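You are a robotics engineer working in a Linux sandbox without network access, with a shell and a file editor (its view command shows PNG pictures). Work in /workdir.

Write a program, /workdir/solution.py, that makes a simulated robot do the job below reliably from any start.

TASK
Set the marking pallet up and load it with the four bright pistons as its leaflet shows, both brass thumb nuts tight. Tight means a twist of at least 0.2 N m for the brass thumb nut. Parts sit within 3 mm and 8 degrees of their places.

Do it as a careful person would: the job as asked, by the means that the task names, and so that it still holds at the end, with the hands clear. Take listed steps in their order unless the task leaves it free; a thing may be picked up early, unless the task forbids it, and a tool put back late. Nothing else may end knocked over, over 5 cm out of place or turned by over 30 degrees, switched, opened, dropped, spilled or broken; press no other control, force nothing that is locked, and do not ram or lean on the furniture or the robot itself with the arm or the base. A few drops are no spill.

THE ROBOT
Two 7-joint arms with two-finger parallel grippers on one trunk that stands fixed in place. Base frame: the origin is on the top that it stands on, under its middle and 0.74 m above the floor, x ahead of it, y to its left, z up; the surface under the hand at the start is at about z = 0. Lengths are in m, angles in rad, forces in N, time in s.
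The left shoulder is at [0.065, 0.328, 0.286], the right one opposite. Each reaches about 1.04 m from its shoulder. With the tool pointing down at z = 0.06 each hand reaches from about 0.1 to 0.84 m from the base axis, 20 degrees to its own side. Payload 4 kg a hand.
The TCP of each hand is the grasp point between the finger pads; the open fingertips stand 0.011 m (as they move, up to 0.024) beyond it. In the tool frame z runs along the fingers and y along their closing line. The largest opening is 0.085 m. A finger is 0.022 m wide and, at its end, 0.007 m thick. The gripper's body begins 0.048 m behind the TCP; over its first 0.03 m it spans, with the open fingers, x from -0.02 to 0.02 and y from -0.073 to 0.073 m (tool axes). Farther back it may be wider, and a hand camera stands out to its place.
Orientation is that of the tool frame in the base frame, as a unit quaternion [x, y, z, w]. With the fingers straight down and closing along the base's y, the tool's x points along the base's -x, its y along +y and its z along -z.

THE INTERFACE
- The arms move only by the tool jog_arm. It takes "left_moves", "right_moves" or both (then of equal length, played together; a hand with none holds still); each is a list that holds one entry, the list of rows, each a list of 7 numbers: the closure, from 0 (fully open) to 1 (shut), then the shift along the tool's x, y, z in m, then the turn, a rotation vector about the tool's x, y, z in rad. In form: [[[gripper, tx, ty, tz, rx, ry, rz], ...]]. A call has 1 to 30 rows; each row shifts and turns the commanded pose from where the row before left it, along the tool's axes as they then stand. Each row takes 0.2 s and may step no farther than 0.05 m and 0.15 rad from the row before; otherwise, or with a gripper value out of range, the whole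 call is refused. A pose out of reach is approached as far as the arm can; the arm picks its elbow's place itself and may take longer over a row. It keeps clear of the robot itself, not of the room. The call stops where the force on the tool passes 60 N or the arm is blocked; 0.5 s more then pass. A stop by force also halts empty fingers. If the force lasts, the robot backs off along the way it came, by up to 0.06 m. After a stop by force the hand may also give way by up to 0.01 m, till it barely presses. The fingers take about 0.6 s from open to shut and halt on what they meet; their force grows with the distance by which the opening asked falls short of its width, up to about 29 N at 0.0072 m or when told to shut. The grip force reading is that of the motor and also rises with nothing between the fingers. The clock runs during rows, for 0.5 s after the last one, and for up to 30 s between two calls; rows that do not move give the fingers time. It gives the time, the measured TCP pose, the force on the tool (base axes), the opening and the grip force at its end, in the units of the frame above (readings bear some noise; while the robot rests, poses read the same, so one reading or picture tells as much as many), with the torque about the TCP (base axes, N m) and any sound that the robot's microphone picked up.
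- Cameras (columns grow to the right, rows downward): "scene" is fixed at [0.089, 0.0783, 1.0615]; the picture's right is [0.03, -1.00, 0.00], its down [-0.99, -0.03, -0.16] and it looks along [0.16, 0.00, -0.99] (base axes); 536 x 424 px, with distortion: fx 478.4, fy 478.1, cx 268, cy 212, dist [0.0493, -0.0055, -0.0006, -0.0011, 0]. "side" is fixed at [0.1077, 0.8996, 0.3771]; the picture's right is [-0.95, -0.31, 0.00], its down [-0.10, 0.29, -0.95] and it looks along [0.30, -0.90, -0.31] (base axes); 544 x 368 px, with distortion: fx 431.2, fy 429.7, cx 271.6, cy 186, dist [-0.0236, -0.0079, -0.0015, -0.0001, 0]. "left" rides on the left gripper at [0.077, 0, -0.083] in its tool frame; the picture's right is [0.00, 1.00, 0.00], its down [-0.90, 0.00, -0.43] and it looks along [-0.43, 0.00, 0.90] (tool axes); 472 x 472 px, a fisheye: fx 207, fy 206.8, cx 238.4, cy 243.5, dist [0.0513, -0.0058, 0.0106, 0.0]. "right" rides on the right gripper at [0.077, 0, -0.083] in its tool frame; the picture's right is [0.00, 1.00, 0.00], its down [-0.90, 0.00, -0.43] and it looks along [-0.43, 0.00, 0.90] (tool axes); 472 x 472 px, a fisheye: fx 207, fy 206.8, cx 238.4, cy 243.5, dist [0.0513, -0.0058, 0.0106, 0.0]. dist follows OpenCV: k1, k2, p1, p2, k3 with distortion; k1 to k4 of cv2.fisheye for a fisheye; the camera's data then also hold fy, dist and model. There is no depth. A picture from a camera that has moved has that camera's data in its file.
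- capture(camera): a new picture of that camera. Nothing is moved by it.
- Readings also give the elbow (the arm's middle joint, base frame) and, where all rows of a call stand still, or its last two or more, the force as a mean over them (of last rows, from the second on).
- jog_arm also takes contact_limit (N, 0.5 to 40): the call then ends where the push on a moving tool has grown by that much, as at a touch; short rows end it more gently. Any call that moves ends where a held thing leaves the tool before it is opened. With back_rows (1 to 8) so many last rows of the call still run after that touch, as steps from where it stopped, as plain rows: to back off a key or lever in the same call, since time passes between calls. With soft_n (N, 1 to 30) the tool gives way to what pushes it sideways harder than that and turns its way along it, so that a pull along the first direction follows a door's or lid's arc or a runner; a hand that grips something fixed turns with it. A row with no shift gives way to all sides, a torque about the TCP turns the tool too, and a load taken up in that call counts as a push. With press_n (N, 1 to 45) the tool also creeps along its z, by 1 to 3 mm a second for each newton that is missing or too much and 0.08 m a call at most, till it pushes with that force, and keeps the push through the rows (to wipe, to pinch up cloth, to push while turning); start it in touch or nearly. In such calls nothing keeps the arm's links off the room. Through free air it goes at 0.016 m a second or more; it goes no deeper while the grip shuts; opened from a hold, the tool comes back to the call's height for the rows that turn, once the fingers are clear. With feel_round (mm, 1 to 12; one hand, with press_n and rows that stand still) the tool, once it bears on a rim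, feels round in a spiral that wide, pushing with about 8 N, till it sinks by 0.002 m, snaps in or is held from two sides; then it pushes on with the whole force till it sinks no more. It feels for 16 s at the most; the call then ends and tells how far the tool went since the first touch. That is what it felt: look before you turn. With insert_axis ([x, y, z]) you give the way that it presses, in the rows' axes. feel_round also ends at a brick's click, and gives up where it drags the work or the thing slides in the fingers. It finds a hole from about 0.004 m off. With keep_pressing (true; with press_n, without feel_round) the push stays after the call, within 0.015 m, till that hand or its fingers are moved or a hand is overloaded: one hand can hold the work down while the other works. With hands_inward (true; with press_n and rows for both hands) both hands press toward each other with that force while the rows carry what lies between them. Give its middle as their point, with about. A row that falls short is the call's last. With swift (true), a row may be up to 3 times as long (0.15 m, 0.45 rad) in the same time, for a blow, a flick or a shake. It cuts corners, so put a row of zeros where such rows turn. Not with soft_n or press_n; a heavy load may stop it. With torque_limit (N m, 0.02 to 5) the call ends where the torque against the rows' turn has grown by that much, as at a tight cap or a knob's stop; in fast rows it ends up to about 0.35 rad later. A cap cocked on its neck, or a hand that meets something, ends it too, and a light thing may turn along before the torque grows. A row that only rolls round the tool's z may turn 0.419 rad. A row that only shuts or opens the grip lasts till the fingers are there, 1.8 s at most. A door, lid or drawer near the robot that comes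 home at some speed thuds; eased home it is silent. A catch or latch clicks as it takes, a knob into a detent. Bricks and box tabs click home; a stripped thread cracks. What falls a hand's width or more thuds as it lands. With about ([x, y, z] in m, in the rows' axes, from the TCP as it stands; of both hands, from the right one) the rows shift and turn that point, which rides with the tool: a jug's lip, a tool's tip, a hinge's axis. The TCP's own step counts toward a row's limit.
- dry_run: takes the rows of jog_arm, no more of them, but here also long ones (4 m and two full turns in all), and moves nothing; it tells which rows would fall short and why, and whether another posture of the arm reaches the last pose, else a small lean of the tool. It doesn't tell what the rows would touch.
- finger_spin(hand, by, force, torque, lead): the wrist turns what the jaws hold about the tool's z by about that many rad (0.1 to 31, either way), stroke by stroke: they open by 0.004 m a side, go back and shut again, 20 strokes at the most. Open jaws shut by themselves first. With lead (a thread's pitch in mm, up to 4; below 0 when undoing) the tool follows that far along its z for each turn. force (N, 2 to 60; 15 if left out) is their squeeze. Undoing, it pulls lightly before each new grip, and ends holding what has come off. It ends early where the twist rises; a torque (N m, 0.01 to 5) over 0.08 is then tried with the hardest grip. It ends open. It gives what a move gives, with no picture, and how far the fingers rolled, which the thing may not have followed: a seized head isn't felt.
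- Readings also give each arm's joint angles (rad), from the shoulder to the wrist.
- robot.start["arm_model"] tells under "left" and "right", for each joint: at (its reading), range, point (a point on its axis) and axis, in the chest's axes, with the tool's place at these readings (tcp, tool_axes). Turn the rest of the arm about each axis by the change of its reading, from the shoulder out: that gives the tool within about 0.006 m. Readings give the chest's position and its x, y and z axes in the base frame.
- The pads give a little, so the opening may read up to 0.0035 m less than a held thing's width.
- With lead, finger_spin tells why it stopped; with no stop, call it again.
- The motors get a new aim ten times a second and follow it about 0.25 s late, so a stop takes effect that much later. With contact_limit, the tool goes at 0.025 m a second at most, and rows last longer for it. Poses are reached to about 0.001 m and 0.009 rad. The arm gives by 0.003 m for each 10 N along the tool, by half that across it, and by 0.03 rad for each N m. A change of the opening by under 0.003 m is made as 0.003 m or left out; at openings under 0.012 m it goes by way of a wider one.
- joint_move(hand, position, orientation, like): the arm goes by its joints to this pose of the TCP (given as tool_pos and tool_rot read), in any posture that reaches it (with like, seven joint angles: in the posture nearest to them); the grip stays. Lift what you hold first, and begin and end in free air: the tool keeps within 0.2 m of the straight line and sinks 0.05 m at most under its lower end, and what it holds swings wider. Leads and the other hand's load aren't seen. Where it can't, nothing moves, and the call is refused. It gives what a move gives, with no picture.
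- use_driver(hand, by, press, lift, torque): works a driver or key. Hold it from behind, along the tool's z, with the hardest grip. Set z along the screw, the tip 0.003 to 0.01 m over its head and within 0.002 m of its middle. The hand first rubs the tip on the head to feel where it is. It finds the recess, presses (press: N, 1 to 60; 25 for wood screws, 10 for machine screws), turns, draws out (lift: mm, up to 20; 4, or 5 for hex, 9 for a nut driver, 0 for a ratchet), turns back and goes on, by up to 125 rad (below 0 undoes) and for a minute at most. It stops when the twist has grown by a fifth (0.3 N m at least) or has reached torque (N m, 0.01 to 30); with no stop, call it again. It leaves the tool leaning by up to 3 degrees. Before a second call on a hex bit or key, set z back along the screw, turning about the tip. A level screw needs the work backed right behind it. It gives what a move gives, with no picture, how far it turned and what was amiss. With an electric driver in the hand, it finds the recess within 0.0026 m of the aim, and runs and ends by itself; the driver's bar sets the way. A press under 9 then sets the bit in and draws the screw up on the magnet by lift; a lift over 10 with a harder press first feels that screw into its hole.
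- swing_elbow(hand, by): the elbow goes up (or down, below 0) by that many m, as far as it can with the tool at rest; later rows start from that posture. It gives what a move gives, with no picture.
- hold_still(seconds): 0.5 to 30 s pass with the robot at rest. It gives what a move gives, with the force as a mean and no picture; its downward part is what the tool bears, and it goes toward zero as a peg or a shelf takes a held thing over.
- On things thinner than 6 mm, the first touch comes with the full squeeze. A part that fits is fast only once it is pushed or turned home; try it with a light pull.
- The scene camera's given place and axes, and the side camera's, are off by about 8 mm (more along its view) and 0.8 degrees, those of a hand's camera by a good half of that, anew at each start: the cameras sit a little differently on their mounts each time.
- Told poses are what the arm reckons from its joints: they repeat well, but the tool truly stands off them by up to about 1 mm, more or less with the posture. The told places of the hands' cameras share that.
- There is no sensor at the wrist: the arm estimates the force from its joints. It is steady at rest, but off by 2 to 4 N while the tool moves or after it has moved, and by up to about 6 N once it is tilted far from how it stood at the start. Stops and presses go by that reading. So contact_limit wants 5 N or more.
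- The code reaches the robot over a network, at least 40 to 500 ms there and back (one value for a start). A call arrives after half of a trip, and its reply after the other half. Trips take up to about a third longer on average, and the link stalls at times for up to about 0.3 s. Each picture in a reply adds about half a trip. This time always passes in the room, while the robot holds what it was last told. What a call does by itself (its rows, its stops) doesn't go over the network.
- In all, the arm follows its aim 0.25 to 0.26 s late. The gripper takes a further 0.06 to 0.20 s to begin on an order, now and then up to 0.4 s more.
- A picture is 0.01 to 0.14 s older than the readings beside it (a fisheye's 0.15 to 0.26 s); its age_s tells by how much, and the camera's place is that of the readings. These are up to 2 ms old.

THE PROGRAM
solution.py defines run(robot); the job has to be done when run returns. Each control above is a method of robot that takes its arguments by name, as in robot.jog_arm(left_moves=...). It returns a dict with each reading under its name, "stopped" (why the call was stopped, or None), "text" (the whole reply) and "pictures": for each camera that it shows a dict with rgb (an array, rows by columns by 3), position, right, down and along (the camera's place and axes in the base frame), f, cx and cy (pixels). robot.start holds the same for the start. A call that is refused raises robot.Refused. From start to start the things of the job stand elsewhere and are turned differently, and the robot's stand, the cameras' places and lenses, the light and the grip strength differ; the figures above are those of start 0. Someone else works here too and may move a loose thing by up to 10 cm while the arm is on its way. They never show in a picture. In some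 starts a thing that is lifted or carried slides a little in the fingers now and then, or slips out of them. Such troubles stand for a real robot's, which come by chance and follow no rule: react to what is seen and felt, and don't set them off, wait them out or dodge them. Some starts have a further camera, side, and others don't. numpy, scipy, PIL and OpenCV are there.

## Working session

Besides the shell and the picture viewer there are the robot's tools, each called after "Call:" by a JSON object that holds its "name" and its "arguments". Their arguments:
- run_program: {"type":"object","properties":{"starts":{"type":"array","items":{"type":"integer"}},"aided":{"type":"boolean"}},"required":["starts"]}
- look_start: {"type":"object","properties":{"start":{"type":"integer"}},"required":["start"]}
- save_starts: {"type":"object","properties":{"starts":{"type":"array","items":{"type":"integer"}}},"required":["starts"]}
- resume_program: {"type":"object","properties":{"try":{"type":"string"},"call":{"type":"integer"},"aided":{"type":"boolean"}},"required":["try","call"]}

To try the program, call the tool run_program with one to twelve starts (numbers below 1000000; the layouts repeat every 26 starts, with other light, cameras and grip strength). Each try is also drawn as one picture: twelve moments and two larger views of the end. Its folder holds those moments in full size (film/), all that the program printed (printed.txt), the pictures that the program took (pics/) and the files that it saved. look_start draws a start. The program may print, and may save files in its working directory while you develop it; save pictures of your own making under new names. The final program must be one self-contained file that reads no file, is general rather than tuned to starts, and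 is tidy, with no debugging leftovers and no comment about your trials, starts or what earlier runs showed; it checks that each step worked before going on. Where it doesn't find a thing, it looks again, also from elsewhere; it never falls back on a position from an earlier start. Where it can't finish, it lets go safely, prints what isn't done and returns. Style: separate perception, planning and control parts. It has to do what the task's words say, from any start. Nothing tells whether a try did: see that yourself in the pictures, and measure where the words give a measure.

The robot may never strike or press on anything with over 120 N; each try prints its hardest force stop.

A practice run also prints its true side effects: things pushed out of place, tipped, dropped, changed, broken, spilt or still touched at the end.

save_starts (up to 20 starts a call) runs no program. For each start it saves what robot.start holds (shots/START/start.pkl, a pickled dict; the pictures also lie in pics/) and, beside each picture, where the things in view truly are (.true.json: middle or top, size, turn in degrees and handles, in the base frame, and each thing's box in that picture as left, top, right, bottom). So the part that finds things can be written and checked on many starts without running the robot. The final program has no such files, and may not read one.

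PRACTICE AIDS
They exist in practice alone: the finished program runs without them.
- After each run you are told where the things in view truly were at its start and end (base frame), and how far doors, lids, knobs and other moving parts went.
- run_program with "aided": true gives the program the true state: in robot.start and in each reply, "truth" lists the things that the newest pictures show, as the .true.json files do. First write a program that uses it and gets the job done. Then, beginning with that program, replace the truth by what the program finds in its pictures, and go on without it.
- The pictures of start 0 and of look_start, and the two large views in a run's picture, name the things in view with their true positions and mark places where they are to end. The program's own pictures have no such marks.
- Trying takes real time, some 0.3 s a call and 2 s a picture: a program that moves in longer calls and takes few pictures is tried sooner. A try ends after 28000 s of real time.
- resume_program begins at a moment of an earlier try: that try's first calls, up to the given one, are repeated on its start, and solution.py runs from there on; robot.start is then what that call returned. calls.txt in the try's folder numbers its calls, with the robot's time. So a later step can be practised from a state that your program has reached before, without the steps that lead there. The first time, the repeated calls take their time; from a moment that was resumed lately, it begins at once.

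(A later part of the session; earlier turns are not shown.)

```bash
cd /workdir && ls && wc -l src/* && cat build.py && cat dev/hooks.py
```

```text
build.py
dev
pics
runs
shots
solution.py
src
start0
tmp
tools_truth.py
    18 src/00_head.py
   101 src/10_geometry.py
   160 src/15_solid.py
    95 src/20_chain.py
    47 src/25_hand.py
   155 src/30_parts.py
   137 src/40_camera.py
   135 src/45_fit.py
    14 src/47_calibrate.py
   121 src/50_layout.py
   150 src/55_detect.py
    55 src/56_ground.py
   382 src/58_scene.py
   127 src/60_space.py
   279 src/65_planner.py
   146 src/70_arm.py
   156 src/75_scout.py
   299 src/80_handler.py
    82 src/90_job.py
  2659 total
import glob,sys
def source(): return "\n\n".join(open(f).read() for f in sorted(glob.glob('/workdir/src/*.py')))
if __name__=='__main__':
    s=source(); a=sys.argv[1:]
    if a and a[0]=='dev':
        s+="\nRESUME = %r\n"%(a[1] if len(a)>1 and a[1]!='-' else None)+open('/workdir/dev/hooks.py').read()
        if len(a)>2: s+=open(a[2]).read()
    compile(s,'solution.py','exec'); open('/workdir/solution.py','w').write(s); print(len(s.split('\n')),'lines')


# ---------------- dev hooks ----------------
import pickle, time, sys, os, traceback
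np.set_printoptions(precision=3, suppress=True, linewidth=220)
def show(F): return '(%.1f %.1f %.1f) yaw %.1f tilt %.1f' % (*(F[:3, 3] * 1000), np.degrees(yaw_of(F)), np.degrees(tilt_of(F)))
def rel(A, B):
    D = inverse(A) @ B
    return 'd %s r %s' % ((D[:3, 3] * 1000).round(1), np.degrees(rotvec(D[:3, :3])).round(1))
DEV = dict(n=0, job=None)
class Recorder:
    def __init__(s, robot):
        s._r, s.Refused, s.start = robot, robot.Refused, robot.start
        s.f = type(robot).__name__ != 'Fake'
        s.dump('start', {}, robot.start)
    def dump(s, name, kw, r):
        if not s.f: return
        if isinstance(r, dict):
            r = dict(r); r['pictures'] = {c: {**p, 'rgb': int(np.asarray(p['rgb']).sum())} for c, p in r.get('pictures', {}).items()}
        with open('log_%02d.pkl' % (DEV['n'] // 150), 'ab') as f: pickle.dump((name, kw, r), f)
    def __getattr__(s, name):
        def call(**kw):
            DEV['n'] += 1
            try: r = getattr(s._r, name)(**kw)
            except s.Refused as e:
                s.dump(name, kw, str(e)); print('  #%d REFUSED' % DEV['n'], name, e); raise
            s.dump(name, kw, r)
            if name == 'capture': print('  #%d capture' % DEV['n']); return r
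            side = kw.get('hand') or ('left' if 'left_moves' in kw else 'right')
            extra = ' | '.join(l.replace('the force on the tool changed by as much as was asked; the commanded pose now lies on the row\'s line, as far along as the tool got', 'TOUCH').replace(' (left hand)', '').replace('the left tool went since the first touch', 'went') for l in r['text'].split('\n') if not l.startswith(('time', 'left_', 'right_', 'chest', 'right joints', 'left joints')))
            opts = {k: v for k, v in kw.items() if k not in ('hand', 'position', 'orientation', 'like', 'left_moves', 'right_moves', 'insert_axis')}
            p = np.array(r[side + '_tool_pos']) * 1000
            aim = [a for a in DEV['job'].scout.rig.arms if a.side == side][0].aim
            err = (p - aim[:3, 3] * 1000).round(1) if name == 'jog_arm' else ''
            print('  #%d %s %s %s %s e%s F%s op %.1f t %.0f %s' % (DEV['n'], side[0], name[:5], opts or '', p.round(1), err, np.array(r[side + '_ft_force']), r[side + '_opening'] * 1000, r['time'], extra))
            return r
        return call
def trace(cls, name, after=None, before=None):
    f = getattr(cls, name)
    def g(*a, **k):
        if before: before(*a, **k)
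        t = time.process_time(); r = f(*a, **k)
        if after: after(r, time.process_time() - t, *a, **k)
        return r
    setattr(cls, name, g)
def ptxt(p): return '%s %s sc %.2f gr %.2f %s' % (p.kind.name, show(p.frame), p.score, p.grain * 1000, 'S' if p.spread is STEADY else 'L') + (' bore %.1f' % p.bore if p.kind in PISTONS else '')
def before_update(sc, view, focus=None, enough=0): DEV['parts'] = list(sc.parts); DEV['old'] = None if focus is None else focus.frame
def after_update(r, t, sc, view, focus=None, enough=0):
    for p in sc.parts:
        if p not in DEV['parts']: print('     + ' + ptxt(p))
    for p in DEV['parts']:
        if p not in sc.parts: print('     - ' + ptxt(p))
    if focus is not None: print('     focus', ptxt(focus), rel(DEV['old'], focus.frame))
    if t > 3: print('     update %.1f s' % t)
trace(Scene, 'update', after_update, before_update)
_held = Scene.find_held
Scene.find_held = lambda sc, *a: _held(*a)
trace(Scene, 'find_held', lambda r, t, sc, v, k, tool, hold: print('     held sup %.2f n %d' % (r.support, r.counts[0]), 'shift', ((apply(r.frame, k.model.middle) - apply(hold, k.model.middle)) * 1000).round(1), 'rot', np.degrees(rotvec(r.frame[:3, :3] @ hold[:3, :3].T)).round(1)))
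trace(Scene, 'fit_loaded_pallet', lambda r, t, sc, v, F, reaches: reaches and print('     pallet sup %.2f n %d' % (r.support, r.counts[0]), rel(sc.pallet, r.frame)))
trace(Handler, 'felt_twist', lambda r, t, *a: print('== TWIST %.3f' % r))
trace(Scout, 'inspect', None, lambda s: print('== INSPECT'))
trace(Scene, 'find_seated', lambda r, t, sc, v, k, F, *a: print('     seated', ptxt(r), 'vs release', rel(F, r.frame), 'vs goal', min((rel(sc.pallet @ g, k.twin(r.frame, sc.pallet @ g)) for g in k.goals if norm((sc.pallet @ g - r.frame)[:2, 3]) < .02), default='')))
trace(Scene, 'follow_tab', lambda r, t, sc, v, g: print('     tab hole off by', (sc.tab_offset(g) * 1000).round(1)))
trace(Planner, 'spinning', lambda r, t, *a: print('== SPIN', None if r is None else 'lean %.0f cost %.1f' % (180 - np.degrees(tilt_of(r.tool)), r.cost)))
trace(Handler, 'choose', lambda r, t, j, p: print('== PICK', ptxt(p), r[0].side, 'cost %.1f pitch %.0f' % (r[1].cost, 180 - np.degrees(tilt_of(r[1].hold))), 'goal' if r[1].target.goal is not None else 'STAGE', '%.1fs' % t))
trace(Planner, 'placing', lambda r, t, *a: print('== PUT', None if r is None else '%s cost %.1f' % (show(r.tool @ r.hold), r.cost)))
trace(Scout, 'calibrate', lambda r, t, j, a: print('== mount', show(a.mount), 'pallet', show(j.scene.pallet)))
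trace(Scout, 'survey', lambda r, t, j: print('== SURVEY\n' + '\n'.join('     ' + ptxt(p) for p in sorted(j.scene.parts, key=lambda p: p.kind.name))))
def save_state(j, kind):
    insp, j = j.inspected, j.scout
    if not j.rig.robot.f: return
    sc = j.scene
    st = dict(n=DEV['n'], start={k: v for k, v in DEV['start'].items() if k != 'pictures'}, arm=j.arm.side, ground={k: getattr(sc.ground, k).astype(bool) for k in ('bare', 'filled', 'searched')}, clutter=vars(sc.clutter),
              scene={k: getattr(sc, k) for k in ('pallet', 'kit', 'leaflets', 'bench_end', 'changed')}, inspected=insp,
              arms={a.side: dict(mount=a.mount, rest=a.rest, closure=a.closure, aim=a.aim) for a in j.rig.arms},
              parts=[(STEPS.index(p.kind), p.frame, p.spread is STEADY, p.score, p.grain, [i for i, g in enumerate(p.kind.goals) if g is p.goal], p.bore) for p in sc.parts], upset=[STEPS.index(k) for k in sc.upset])
    pickle.dump(st, open('state_%03d.pkl' % DEV['n'], 'wb')); print('== STATE', DEV['n'], kind.name)
trace(Job, 'advance', None, save_state)
_run, _init = run, Job.__init__
def init(j, robot):
    _init(j, robot); DEV['job'] = j
Job.__init__ = init
def load_state(j):
    st, sc = DEV['state'], j.scene
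    DEV['job'].inspected = st.get('inspected')
    vars(sc).update(st['scene']); vars(sc.ground).update(st['ground']); sc.ground.filled = sc.ground.filled.astype(int); sc.clutter = Solid(**st['clutter'])
    for a in j.rig.arms:
        vars(a).update(st['arms'][a.side])
        if a.side == st['arm']: j.arm = a
    sc.upset |= {STEPS[k] for k in st.get('upset', [])}
    for k, F, steady, score, grain, g, *bore in st['parts']:
        sc.parts.append(Part(STEPS[k], F, STEADY if steady else LEANING, score, 0, grain, STEPS[k].goals[g[0]] if g else None, 0, 0))
def run(robot):
    DEV['start'] = robot.start
    if RESUME:
        st = DEV['state'] = pickle.load(open(RESUME, 'rb')); DEV['n'] = st['n']
        robot.start.setdefault('arm_model', st['start']['arm_model']); robot.start.setdefault('pictures', {})
        Scout.survey = load_state
    t = time.time()
    try: _run(Recorder(robot))
    except Exception: print('CRASH'); traceback.print_exc(file=sys.stdout)
    print('real %.0f s cpu %.0f s calls %d' % (time.time() - t, time.process_time(), DEV['n']))
```

```bash
cd /workdir && cat src/00_head* src/10_geometry* src/15_solid* src/20_chain* src/25_hand* src/30_parts*
```

```text
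"""Sets the marking pallet up and loads it as its leaflet shows.

The leaflet's order: spigots, index pins, pistons, key, spacer sleeves, mask plate, thumb nuts.
The file has four layers: models of the robot and the parts, perception, planning and control.
"""

import contextlib
import copy
import functools
import itertools
import math
from dataclasses import dataclass, field

import cv2
import numpy as np
from scipy import ndimage
from scipy.sparse.csgraph import dijkstra
from scipy.spatial.transform import Rotation
# ======================================================================================
# Geometry
# ======================================================================================

MM = 0.001
X, Y, Z = np.eye(3)
TOOL_DOWN = np.diag([-1.0, 1.0, -1.0])


def unit(v):
    v = np.asarray(v, float)
    return v / np.maximum(np.linalg.norm(v, axis=-1, keepdims=True), 1e-12)


def norm(v):
    return np.linalg.norm(v, axis=-1)


def wrap(angle, period=2 * np.pi):
    return (angle + period / 2) % period - period / 2


def turn(axis, angle):
    """Rotation matrices about one unit axis by any array of angles."""
    k = np.array([[0, -axis[2], axis[1]], [axis[2], 0, -axis[0]], [-axis[1], axis[0], 0.0]])
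    angle = np.asarray(angle, float)[..., None, None]
    return np.eye(3) + np.sin(angle) * k + (1 - np.cos(angle)) * (k @ k)


def rotation(rotvec):
    return Rotation.from_rotvec(rotvec).as_matrix()


def rotvec(matrix):
    return Rotation.from_matrix(matrix).as_rotvec()


def pose(position=(0, 0, 0), matrix=None):
    """Homogeneous transforms; arrays of positions or matrices give arrays of them."""
    position = np.asarray(position, float)
    matrix = np.eye(3) if matrix is None else np.asarray(matrix, float)
    out = np.zeros(np.broadcast_shapes(position.shape[:-1], matrix.shape[:-2]) + (4, 4))
    out[..., :3, :3], out[..., :3, 3], out[..., 3, 3] = matrix, position, 1
    return out


def flat_pose(x, y, z, yaw=0.0):
    return pose((x, y, z), turn(Z, yaw))


def inverse(frame):
    back = np.swapaxes(frame[..., :3, :3], -1, -2)
    return pose(-np.einsum("...ij,...j->...i", back, frame[..., :3, 3]), back)


def apply(frame, points):
    """Points (n, 3) carried by one transform or by each of an array of them."""
    points = np.asarray(points, float)
    if frame.ndim == 2:
        return points @ frame[:3, :3].T + frame[:3, 3]
    return points @ np.swapaxes(frame[..., :3, :3], -1, -2) + frame[..., None, :3, 3]


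def shifted(frame, offset):
    out = frame.copy()
    out[..., :3, 3] += offset
    return out


def turned(frame, matrix, about):
    """A pose after a rotation, given in base axes, about a point."""
    about = np.asarray(about, float)
    return pose(about - matrix @ about, matrix) @ frame


def between(a, b, share):
    """Poses on the straight way from a to b."""
    share = np.asarray(share, float)[..., None]
    spin = rotation(share * rotvec(a[:3, :3].T @ b[:3, :3]))
    return pose(a[:3, 3] + share * (b[:3, 3] - a[:3, 3]), a[:3, :3] @ spin)


def gap(a, b):
    """Distance and angle between two poses."""
    return norm(a[:3, 3] - b[:3, 3]), norm(rotvec(a[:3, :3].T @ b[:3, :3]))


def yaw_of(frame):
    return math.atan2(frame[1, 0] - frame[0, 1], frame[0, 0] + frame[1, 1])


def tilt_of(frame):
    return np.arccos(np.clip(frame[..., 2, 2], -1, 1))


def swing(a, b):
    """The shortest rotation that takes direction a to direction b."""
    axis = np.cross(a, b)
    if norm(axis) < 1e-9:
        axis = np.cross(a, X if abs(a[0]) < 0.9 else Y) * 1e-9
    return turn(unit(axis), math.atan2(norm(axis), float(np.dot(a, b))))
@dataclass
class Solid:
    """A body made of blocks and rods, each with its own axes; a rod lies along its own z."""

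    centre: np.ndarray = field(default_factory=lambda: np.zeros((0, 3)))
    axes: np.ndarray = field(default_factory=lambda: np.zeros((0, 3, 3)))
    half: np.ndarray = field(default_factory=lambda: np.zeros((0, 3)))
    round: np.ndarray = field(default_factory=lambda: np.zeros(0, bool))

    def __len__(self):
        return len(self.half)

    def __add__(self, other):
        return Solid(*(np.concatenate(p) for p in zip(vars(self).values(), vars(other).values())))

    def __getitem__(self, which):
        return Solid(*(values[which] for values in vars(self).values()))

    def moved(self, frame):
        return Solid(apply(frame, self.centre), frame[:3, :3] @ self.axes, self.half, self.round)

    def grown(self, margin):
        return Solid(self.centre, self.axes, self.half + margin, self.round)

    def around(self, points, margin):
        """The pieces that may come within a margin of any of the points."""
        points = points.reshape(-1, 3)
        extent = np.einsum("nij,nj->ni", np.abs(self.axes), self.half) + margin
        return self[((self.centre + extent > points.min(axis=0))
                     & (self.centre - extent < points.max(axis=0))).all(axis=1)]

    def _local(self, points):
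        """The three coordinates of the points in each piece's own axes."""
        return [points @ self.axes[:, :, i].T - np.sum(self.centre * self.axes[:, :, i], axis=1)
                for i in range(3)]

    def distances(self, points):
        """Signed distance of each point from each piece."""
        x, y, z = (np.abs(c) for c in self._local(points))
        x = np.where(self.round, np.sqrt(x * x + y * y), x) - self.half[:, 0]
        y = np.where(self.round, -1.0, y - self.half[:, 1])
        z = z - self.half[:, 2]
        outside = np.sqrt(np.maximum(x, 0) ** 2 + np.maximum(y, 0) ** 2 + np.maximum(z, 0) ** 2)
        return outside + np.minimum(np.maximum(np.maximum(x, y), z), 0)

    def distance(self, points):
        return in_batches(lambda some: self.distances(some).min(axis=-1, initial=1.0), points, len(self))

    def entry(self, eye, points):
        """Where the ray from the eye through each point first enters: 1 is at the point."""
        return in_batches(lambda some: self._entry(eye, some), points, len(self))

    def _entry(self, eye, points):
        start = self._local(np.asarray(eye, float))
        way = [np.where(np.abs(c - s) < 1e-12, 1e-12, c - s)
               for c, s in zip(self._local(points), start)]
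        first, last = 0.0, np.inf
        for s, w, half in zip(start, way, self.half.T):
            a, b = (-half - s) / w, (half - s) / w
            first, last = np.maximum(first, np.minimum(a, b)), np.minimum(last, np.maximum(a, b))
        square = way[0] ** 2 + way[1] ** 2
        middle = -(start[0] * way[0] + start[1] * way[1]) / square
        spread = middle ** 2 - (start[0] ** 2 + start[1] ** 2 - self.half[:, 0] ** 2) / square
        root = np.where(self.round, np.where(spread < 0, -1, np.sqrt(np.abs(spread))), np.inf)
        first, last = np.maximum(first, middle - root), np.minimum(last, middle + root)
        return np.where(first < last, first, np.inf).min(axis=-1, initial=np.inf)

    def hull(self):
        """Points round both ends of each piece."""
        angle = np.arange(16) * np.pi / 8
        ring = np.stack([np.cos(angle), np.sin(angle)], axis=-1)
        ring = np.where(self.round[:, None, None], ring, ring / np.abs(ring).max(axis=1)[:, None])
        ends = [np.concatenate([ring, np.full((len(self), 16, 1), end)], axis=-1) for end in (-1, 1)]
        local = np.concatenate(ends, axis=1) * self.half[:, None]
        return local @ np.swapaxes(self.axes, 1, 2) + self.centre[:, None]

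    def balls(self, grain):
        """Balls (x, y, z, radius) that fill the pieces; none is smaller than the grain."""
        out = [np.zeros((0, 4))]
        for centre, axes, half, is_round in zip(*vars(self).values()):
            radius = max(half.min(), grain)
            reach = np.maximum(half - np.minimum(radius, np.maximum(half.min(), 0.6 * grain)), 0)
            steps = [np.linspace(-r, r, 1 + math.ceil(1.4 * r / radius)) for r in reach]
            points = np.stack(np.meshgrid(*steps), axis=-1).reshape(-1, 3)
            if is_round:
                points[:, :2] *= np.minimum(1, reach[0] / (norm(points[:, :2]) + 1e-9))[:, None]
            out.append(np.column_stack([points @ axes.T + centre, np.full(len(points), radius)]))
        return np.concatenate(out)

    def creases(self, spacing):
        """Points along all sharp edges, and the edges' directions there."""
        points, tangents = [np.zeros((0, 3))], [np.zeros((0, 3))]
        for centre, axes, half, is_round in zip(*vars(self).values()):
            if is_round:
                edges = [circle(half[0], end * half[2] * Z, Z, spacing) for end in (-1, 1)]
            else:
                edges = [line(np.roll([-1, a, b], i) * half, np.roll([1, a, b], i) * half, spacing)
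                         for i in range(3) for a in (-1, 1) for b in (-1, 1)]
            points += [p @ axes.T + centre for p, _ in edges]
            tangents += [t @ axes.T for _, t in edges]
        return np.concatenate(points), np.concatenate(tangents)

    def flanks(self, eye, spacing):
        """Points and directions along the lines where the eye's rays graze the rods."""
        edges = [(np.zeros((0, 3)), np.zeros((0, 3)))]
        for centre, axes, half, _ in zip(*vars(self[self.round]).values()):
            x, y, _ = (eye - centre) @ axes
            if math.hypot(x, y) > 1.05 * half[0]:
                for side in (-1, 1):
                    angle = math.atan2(y, x) + side * math.acos(half[0] / math.hypot(x, y))
                    foot = centre + half[0] * axes @ [math.cos(angle), math.sin(angle), 0]
                    edges.append(line(foot - half[2] * axes[:, 2], foot + half[2] * axes[:, 2], spacing))
        return tuple(np.concatenate(values) for values in zip(*edges))


def in_batches(function, points, pieces):
    """One value for each point, worked out for so many at a time that little memory is needed."""
    points = np.asarray(points, float)
    flat = points.reshape(-1, 3)
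    batches = np.array_split(flat, 1 + len(flat) * pieces // 20000)
    return np.concatenate([function(batch) for batch in batches]).reshape(points.shape[:-1])[()]


def circle(radius, centre, normal, spacing):
    angle = np.linspace(0, 2 * np.pi, max(12, int(2 * np.pi * radius / spacing)), endpoint=False)
    outward = turn(Z, angle)[:, :, 0] @ swing(Z, normal).T
    return centre + radius * outward, np.cross(normal, outward)


def line(a, b, spacing):
    count = max(1, int(norm(b - a) / spacing))
    share = (np.arange(count)[:, None] + 0.5) / count
    return a + share * (b - a), np.tile(unit(b - a), (count, 1))


def piece(centre, half, is_round=False, axes=None):
    axes = np.eye(3) if axes is None else axes
    return Solid(np.array([centre], float), axes[None], np.array([half], float), np.array([is_round]))


def block(x, y, z):
    """A block from its extents along the three axes, in mm."""
    low, high = np.array([x, y, z], float).T * MM
    return piece((low + high) / 2, (high - low) / 2)


def rod(diameter, z, x=0.0, y=0.0):
    """An upright rod from its diameter and its extent in height, in mm."""
    return piece(np.array([x, y, sum(z) / 2]) * MM,
                 np.array([diameter, diameter, z[1] - z[0]]) * MM / 2, True)


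def bar(a, b, radius):
    """A rod from one point to another, in m."""
    a, b = np.asarray(a, float), np.asarray(b, float)
    return piece((a + b) / 2, (radius, radius, norm(b - a) / 2), True, swing(Z, unit(b - a)))


def joined(solids):
    return sum(solids, Solid())
# ======================================================================================
# Model of the robot
# ======================================================================================


class Chain:
    """Kinematics of one seven-joint arm, for whole arrays of postures at once."""

    def __init__(self, model, chest):
        points = np.array(model["point"] + [model["tcp"]], float)
        axes = unit(model["axis"])
        tool = np.array(model["tool_axes"], float).T
        for i in range(6, -1, -1):
            back = turn(axes[i], -model["at"][i])
            points[i + 1:] = (points[i + 1:] - points[i]) @ back.T + points[i]
            axes[i + 1:] = axes[i + 1:] @ back.T
            tool = back @ tool
        points += chest
        self.points, self.axes = points[:7], np.round(axes)
        self.home = pose(points[7], np.round(tool))
        self.low, self.high = np.array(model["range"], float).T
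        self.sense = self.axes.sum(axis=1)
        self.shoulder = np.array([*points[0, :2], points[1, 2]])
        self.upper, self.fore, self.hand = np.diff(points[[1, 3, 5, 7], 2])

    def links(self, q):
        frame, out = np.eye(4), []
        for i in range(7):
            spin = turn(self.axes[i], q[..., i])
            frame = frame @ pose(self.points[i] - spin @ self.points[i], spin)
            out.append(frame)
        return out

    def tool(self, q):
        return self.links(q)[-1] @ self.home

    def joints(self, q):
        """Shoulder, elbow and wrist centres and the tool's pose."""
        links = self.links(q)
        places = [apply(links[i], [[*self.shoulder[:2], self.points[i, 2]]])[..., 0, :]
                  for i in (1, 3, 5)]
        return (*places, links[-1] @ self.home)

    def refine(self, q, goal, rounds=5):
        """The least change of posture that brings the tool to its goal, and what is left over."""
        for i in range(rounds + 1):
            links = self.links(q)
            tool = links[-1] @ self.home
            spin = 0.5 * np.cross(tool[..., :3, :3], goal[..., :3, :3], axis=-2).sum(axis=-1)
            miss = np.concatenate([goal[..., :3, 3] - tool[..., :3, 3], 0.3 * spin], axis=-1)
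            if i == rounds:
                return q, norm(miss)
            columns = []
            for link, axis, point in zip(links, self.axes, self.points):
                axis = link[..., :3, :3] @ axis
                lever = tool[..., :3, 3] - link[..., :3, :3] @ point - link[..., :3, 3]
                columns.append(np.concatenate([np.cross(axis, lever), 0.3 * axis], axis=-1))
            jacobian = np.stack(columns, axis=-1)
            back = np.swapaxes(jacobian, -1, -2)
            step = back @ np.linalg.solve(jacobian @ back + 2e-5 * np.eye(6), miss[..., None])
            q = q + np.clip(step[..., 0], -0.3, 0.3)

    def solve(self, goal, swivel):
        """Postures with the elbow swivelled out of the upright plane, and whether they exist."""
        reach = goal[..., :3, 3] - self.hand * goal[..., :3, 2] - self.shoulder
        span, along = norm(reach), unit(reach)
        aside = unit(np.cross(Z, along))
        up = np.cross(along, aside)
        cosine = (self.upper ** 2 + span ** 2 - self.fore ** 2) / (2 * self.upper * span)
        lift = np.arccos(np.clip(cosine, -1, 0.9999))[..., None]
        swivel = np.asarray(swivel, float)[..., None]
        upper = along * np.cos(lift) + np.sin(lift) * (up * np.cos(swivel) + aside * np.sin(swivel))
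        fore = unit(reach - self.upper * upper)
        lean = np.where(np.sum(upper * along * [1, 1, 0], axis=-1) < 0, -1.0, 1.0)
        a1, a2 = self._polar(upper, lean)
        frame = turn(Z, a1) @ turn(Y, a2)
        a3, a4 = self._polar(np.einsum("...ji,...j->...i", frame, fore), 1.0)
        frame = frame @ turn(Z, a3) @ turn(Y, a4)
        rest = np.swapaxes(frame, -1, -2) @ goal[..., :3, :3] @ self.home[:3, :3].T
        a5, a6 = self._polar(rest[..., 2], np.where(rest[..., 0, 2] < 0, -1.0, 1.0))
        rest = np.swapaxes(turn(Z, a5) @ turn(Y, a6), -1, -2) @ rest
        a7 = np.arctan2(rest[..., 1, 0], rest[..., 0, 0])
        q = np.stack([a1, a2, a3, a4, a5, a6, a7], axis=-1) * self.sense
        q, miss = self.refine(q, goal, 2)
        q = wrap(q)
        return q, (miss < 1.5 * MM) & (cosine < 1)

    @staticmethod
    def _polar(direction, sign):
        x, y, z = np.moveaxis(direction, -1, 0)
        return np.arctan2(sign * y, sign * x), sign * np.arccos(np.clip(z, -1, 1))

    def slack(self, q):
        """How far each joint is from its nearer limit."""
        return np.minimum(q - self.low, self.high - q)
FULL_OPENING = 0.0853
PAD_WIDTH, PAD_LENGTH = 0.022, 0.0375
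HAND_CAMERA = np.array([0.077, 0.0, -0.083])


def fingertip(opening):
    """How far the fingertips stand beyond the TCP; they move on an arc as they shut."""
    return math.sqrt(0.0575 ** 2 - (0.037 - (FULL_OPENING - opening) / 2) ** 2) - 0.033


def hand_solid(opening):
    """The fingers, their links and the palm, in the tool's axes."""
    inner, tip = opening / 2 / MM, fingertip(opening) / MM
    shut = 0.8 * (1 - opening / FULL_OPENING)
    crank = (30.6 + 31.7 * math.cos(shut - 0.12), -83.5 + 31.7 * math.sin(shut - 0.12))
    heel, knuckle = (inner + 7.5, tip - 44.5), (inner + 25.5, tip - 51)
    links = [((13.2, -77.5), heel, 19.5), (heel, knuckle, 14), ((inner + 9, tip - 32), knuckle, 8),
             (knuckle, crank, 14), ((30.6, -83.5), crank, 14)]
    finger = (block((-11, 11), (inner, inner + 7), (tip - 37.5, tip))
              + block((-8.5, 8.5), (inner + 7, inner + 14), (tip - 45, tip - 5)))
    for a, b, half_width in links:
        a, b = np.array([0, *a]) * MM, np.array([0, *b]) * MM
        finger += piece((a + b) / 2, (half_width * MM, 6 * MM, norm(b - a) / 2 + 5 * MM),
                        axes=turn(X, math.atan2(a[1] - b[1], b[2] - a[2])))
    palm = (block((-20, 20), (-24, 24), (-80, -53.5)) + block((-30, 30), (-40, 40), (-100, -72))
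            + rod(78, (-150, -84)))
    return finger + finger.moved(flat_pose(0, 0, 0, np.pi)) + palm


def camera_mounts():
    """The hand's camera on its bracket and the wrist's own sensor head, in the tool's axes."""
    return (block((64, 96), (-15, 15), (-102, -72)) + block((30, 80), (-8, 8), (-125, -100))
            + block((30, 85), (-50, 50), (-175, -140)))


def stand_solid(chains):
    """What never moves of the robot: the camera boom and the columns of the arms."""
    boom = (rod(104, (0, 60)) + block((-140, 62), (-32, 32), (55, 115))
            + bar((-0.11, 0, 0.1), (-0.3, 0, 0.72), 0.035) + bar((-0.3, 0, 0.72), (0.0, 0, 0.92), 0.05))
    return boom + joined(bar(c.shoulder * [1, 1, 0], c.shoulder + 0.05 * Z, 0.049) for c in chains)


def arm_solid(chain, q):
    """The links of one arm, from the shoulder to the back of the hand."""
    shoulder, elbow, wrist, tool = chain.joints(q)
    links = [(shoulder, elbow, 0.058), (elbow, wrist, 0.052), (wrist, apply(tool, -0.19 * Z), 0.046)]
    return joined(bar(a - unit(b - a) * r, b + unit(b - a) * r, r) for a, b, r in links)
# ======================================================================================
# Models of the parts (sizes in mm; a part's origin is the middle of the face it seats on)
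# ======================================================================================


class Mark:
    """A circle on a face; the named colour layer is higher inside it (sign 1) or outside (-1)."""

    def __init__(self, diameter, centre, layer="shade", sign=1, normal=Z, spacing=2.0):
        self.layer, self.sign, self.normal = layer, sign, np.asarray(normal, float)
        self.points, self.tangents = circle(
            diameter * MM / 2, np.array(centre) * MM, self.normal, spacing * MM)


class Model:
    """A thing as the cameras see it: (colour, solid) pairs, the most striking first, and marks.

    It is spotted by its first colour, unless another is named. Its bulk takes up room but has
    edges too faint to be looked for.
    """

    def __init__(self, paints, marks=(), spacing=1.5, bulk=Solid(), colour=None):
        self.paints, self.marks, self.spacing = paints, list(marks), spacing * MM
        self.colour, self.blob = colour or paints[0][0], paints[0][1]
        painted = joined(solid for _, solid in paints)
        self.solid, self.creases = bulk + painted, painted.creases(self.spacing)
        self.hull = self.solid.hull().reshape(-1, 3)
        self.middle = self.blob.centre[0]
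        self.radius = norm(self.hull - self.middle).max()
        self.blob_radius = norm(self.blob.hull() - self.middle).max()


@dataclass(eq=False)
class Kind:
    """A kind of part: how it looks and lies, where it is gripped and where it belongs."""

    name: str
    model: Model
    symmetry: int    # how many turns about its z look alike; 0 for any
    width: float     # between the fingers, which close along its y unless it is round there
    face: tuple      # where the fingers hold it: length along its x (0 if round), lowest and highest z
    goals: list      # its places, in the pallet's axes
    entry: float     # how far above its place it meets what takes it
    leans: tuple = ()            # the tilts at which it can lie, nearly upright
    falls: tuple = (90, 180)     # and fallen over
    proud: float = 0.0           # how far above its place it comes to rest when it is let down

    @property
    def is_round(self):
        return self.face[0] == 0

    def width_in(self, hold):
        """What lies between the fingers when it sits like this in the tool's axes."""
        return self.width if self.is_round or abs(hold[1, 1]) > 0.7 else self.face[0] * MM

    def twin(self, frame, near, any_turn=False):
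        """A pose turned about its own axis, as far as that makes no difference, to be near another."""
        yaw = yaw_of(inverse(frame) @ near)
        if self.symmetry and not any_turn:
            yaw -= wrap(yaw, 2 * np.pi / self.symmetry)
        return frame @ flat_pose(0, 0, 0, yaw)

    def mismatch(self, a, b, any_turn=False):
        """Distance and angle between two poses of this kind, but for its symmetry."""
        middle = pose(self.model.middle)
        return gap(self.twin(a, b, any_turn) @ middle, b @ middle)


PALLET_TOP, KIT_TOP = 0.018, 0.020
SEATS = {"blue": [(-40, -40), (40, 40)], "red": [(40, -40), (-40, 40)]}
PIN_HOLES = [(x, y) for y in (-82, 82) for x in (-40, 40)]
STUDS = [(-88, 0), (88, 0)]
SOCKET = (86, -84)
STUD_HEIGHT, TAB_HEIGHT, CROWN_HEIGHT, SLEEVE_HEIGHT, MASK_HEIGHT = 72, 6, 52, 52.5, 3
TAB_HOLE = (0, -42, TAB_HEIGHT - 0.2)
THREAD_PITCH, TIGHT = 1.25, 0.2


def places(points, height):
    """Upright poses on the pallet, each with its -y toward the pallet's nearer long side."""
    return [flat_pose(x * MM, y * MM, height * MM, np.pi if y > 0 else 0.0) for x, y in points]


def socket(x, y):
    return "shade", block((x - 15.3, x + 15.3), (y - 6.35, y + 6.35), (0, 11.7))


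def kit_model():
    pegs = joined(rod(8, (0, 20), x, -74.9) for x in (24.3, 72.3)) + joined(rod(8, (0, 12), x, -122.5) for x in (16, 72))
    return Model([("paper", block((-98, 98), (-145, 145), (-20, 0))), socket(-55.6, -95)], spacing=8, bulk=pegs)


def pallet_model():
    marks = [Mark(6.4, (x, y, 0)) for x, y in PIN_HOLES]
    for colour, hole in (("blue", 14.4), ("red", 11.4)):
        for x, y in SEATS[colour]:
            marks += [Mark(37.6, (x, y, 0.4), colour, spacing=3), Mark(hole, (x, y, 0), spacing=3),
                      Mark(24.1, (x, y, 0.4), colour, -1, spacing=3)]
    return Model([("grey", block((-106, 106), (-100.2, 100.2), (-0.1, 0))), socket(*SOCKET),
                  (None, joined(rod(7.8, (0, STUD_HEIGHT - 1.3), x, y) for x, y in STUDS))], marks, 4,
                 bulk=block((-106, 106), (-100.2, 100.2), (-18, -0.1)))


def spigot(colour, disc, height, step, blade, width, stub):
    body = (rod(disc, (0, height - 0.2)) + rod(step, (height - 0.2, height + 4.8))
            + block((-blade / 2, blade / 2), (-width / 2, width / 2), (height + 4.8, height + 17.9))
            + block((-8.75, 8.75), (-50.8, -15), (0, TAB_HEIGHT - 0.2)))
    model = Model([(colour, body), (None, rod(stub, (-10, 0)))], [Mark(6.4, TAB_HOLE, None)])
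    return Kind(colour + " spigot", model, 1, (width + 0.3) * MM, (blade, height + 6.8, height + 17),
                places(SEATS[colour], 0), 0.010, leans=(13, 24, 35), falls=(60, 100, 160, 180))


def piston(name, colour, diameter, height):
    scale = diameter / 52
    marks = [Mark(27.5 * scale, (0, 0, height), None)]
    marks += [Mark(14 * scale, (0, side * 24 * scale, 19.5 * scale), normal=side * Y) for side in (-1, 1)]
    model = Model([("grey", rod(diameter - 0.55, (height - 0.1, height))),
                   (None, rod(diameter - 0.55, (0, height - 0.1)))], marks)
    return Kind(name + " piston", model, 2, diameter * MM, (0, height - 17, height - 1),
                places(SEATS[colour], CROWN_HEIGHT - height), 0.018)


def mask_plate():
    holes = [(44, SEATS["blue"]), (36, SEATS["red"]), (9, STUDS)]
    marks = [Mark(size, (x, y, MASK_HEIGHT), "slate", -1, spacing=3) for size, spots in holes for x, y in spots]
    model = Model([("yellow", block((-20, 20), (-5.8, 5.8), (MASK_HEIGHT, 25))),
                   ("slate", block((-102, 102), (-72, 72), (0, MASK_HEIGHT)))], marks, 3)
    return Kind("mask plate", model, 2, 0.012, (40, 7, 24), places([(0, 0)], SLEEVE_HEIGHT),
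                (STUD_HEIGHT - SLEEVE_HEIGHT) * MM, leans=(8, 18), falls=())


PALLET, KIT = pallet_model(), kit_model()
LEAFLET_SLOPE = pose(matrix=turn(Y, math.radians(32)))
LEAFLET = Model([("paper", block((0, 3), (-210, 210), (0, 312)).moved(LEAFLET_SLOPE))], spacing=10)
LEAFLET_STAND = block((0, 160), (-213, 213), (0, 312)).moved(LEAFLET_SLOPE)

BLUE_SPIGOT = spigot("blue", 52.9, 6, 44.3, 30, 14.5, 14)
RED_SPIGOT = spigot("red", 44.7, 13, 37.4, 24.7, 12.1, 11)
PIN = Kind("index pin", Model([("yellow", rod(13.7, (0.2, 15.8))),
                               (None, rod(5.6, (-15, 0.2)) + rod(3, (-16, -15)))], spacing=1.0),
           0, 0.014, (0, 4, 15.5), places(PIN_HOLES, TAB_HEIGHT), 0.016, falls=(70, 90, 180))
WIDE_PISTON = piston("wide", "blue", 52, 46)
NARROW_PISTON = piston("narrow", "red", 44, 39)
KEY = Kind("key", Model([("green", block((-11.7, 11.7), (-3, 3), (0, 39.5)))]),
           2, 0.006, (23.4, 22, 37), places([SOCKET], 0), 0.012, falls=(90,))
SLEEVE = Kind("spacer sleeve",
              Model([("shade", rod(17.6, (0, SLEEVE_HEIGHT)))], [Mark(8.9, (0, 0, SLEEVE_HEIGHT))], colour="dark"),
              0, 0.0174, (0, 33, 52), places(STUDS, 0), STUD_HEIGHT * MM, falls=(90,))
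MASK = mask_plate()
NUT = Kind("thumb nut", Model([("yellow", rod(26.4, (6.3, 17))), (None, rod(14, (0, 6.3)))],
                              [Mark(8, (0, 0, 17)), Mark(8, (0, 0, 0), normal=-Z)]),
           0, 0.0264, (0, 7, 16.5), places(STUDS, SLEEVE_HEIGHT + MASK_HEIGHT),
           (STUD_HEIGHT - SLEEVE_HEIGHT - MASK_HEIGHT) * MM, falls=(45, 90, 180), proud=0.007)
SPIGOTS, PISTONS = (BLUE_SPIGOT, RED_SPIGOT), (WIDE_PISTON, NARROW_PISTON)
STEPS = (BLUE_SPIGOT, RED_SPIGOT, PIN, WIDE_PISTON, NARROW_PISTON, KEY, SLEEVE, MASK, NUT)
```

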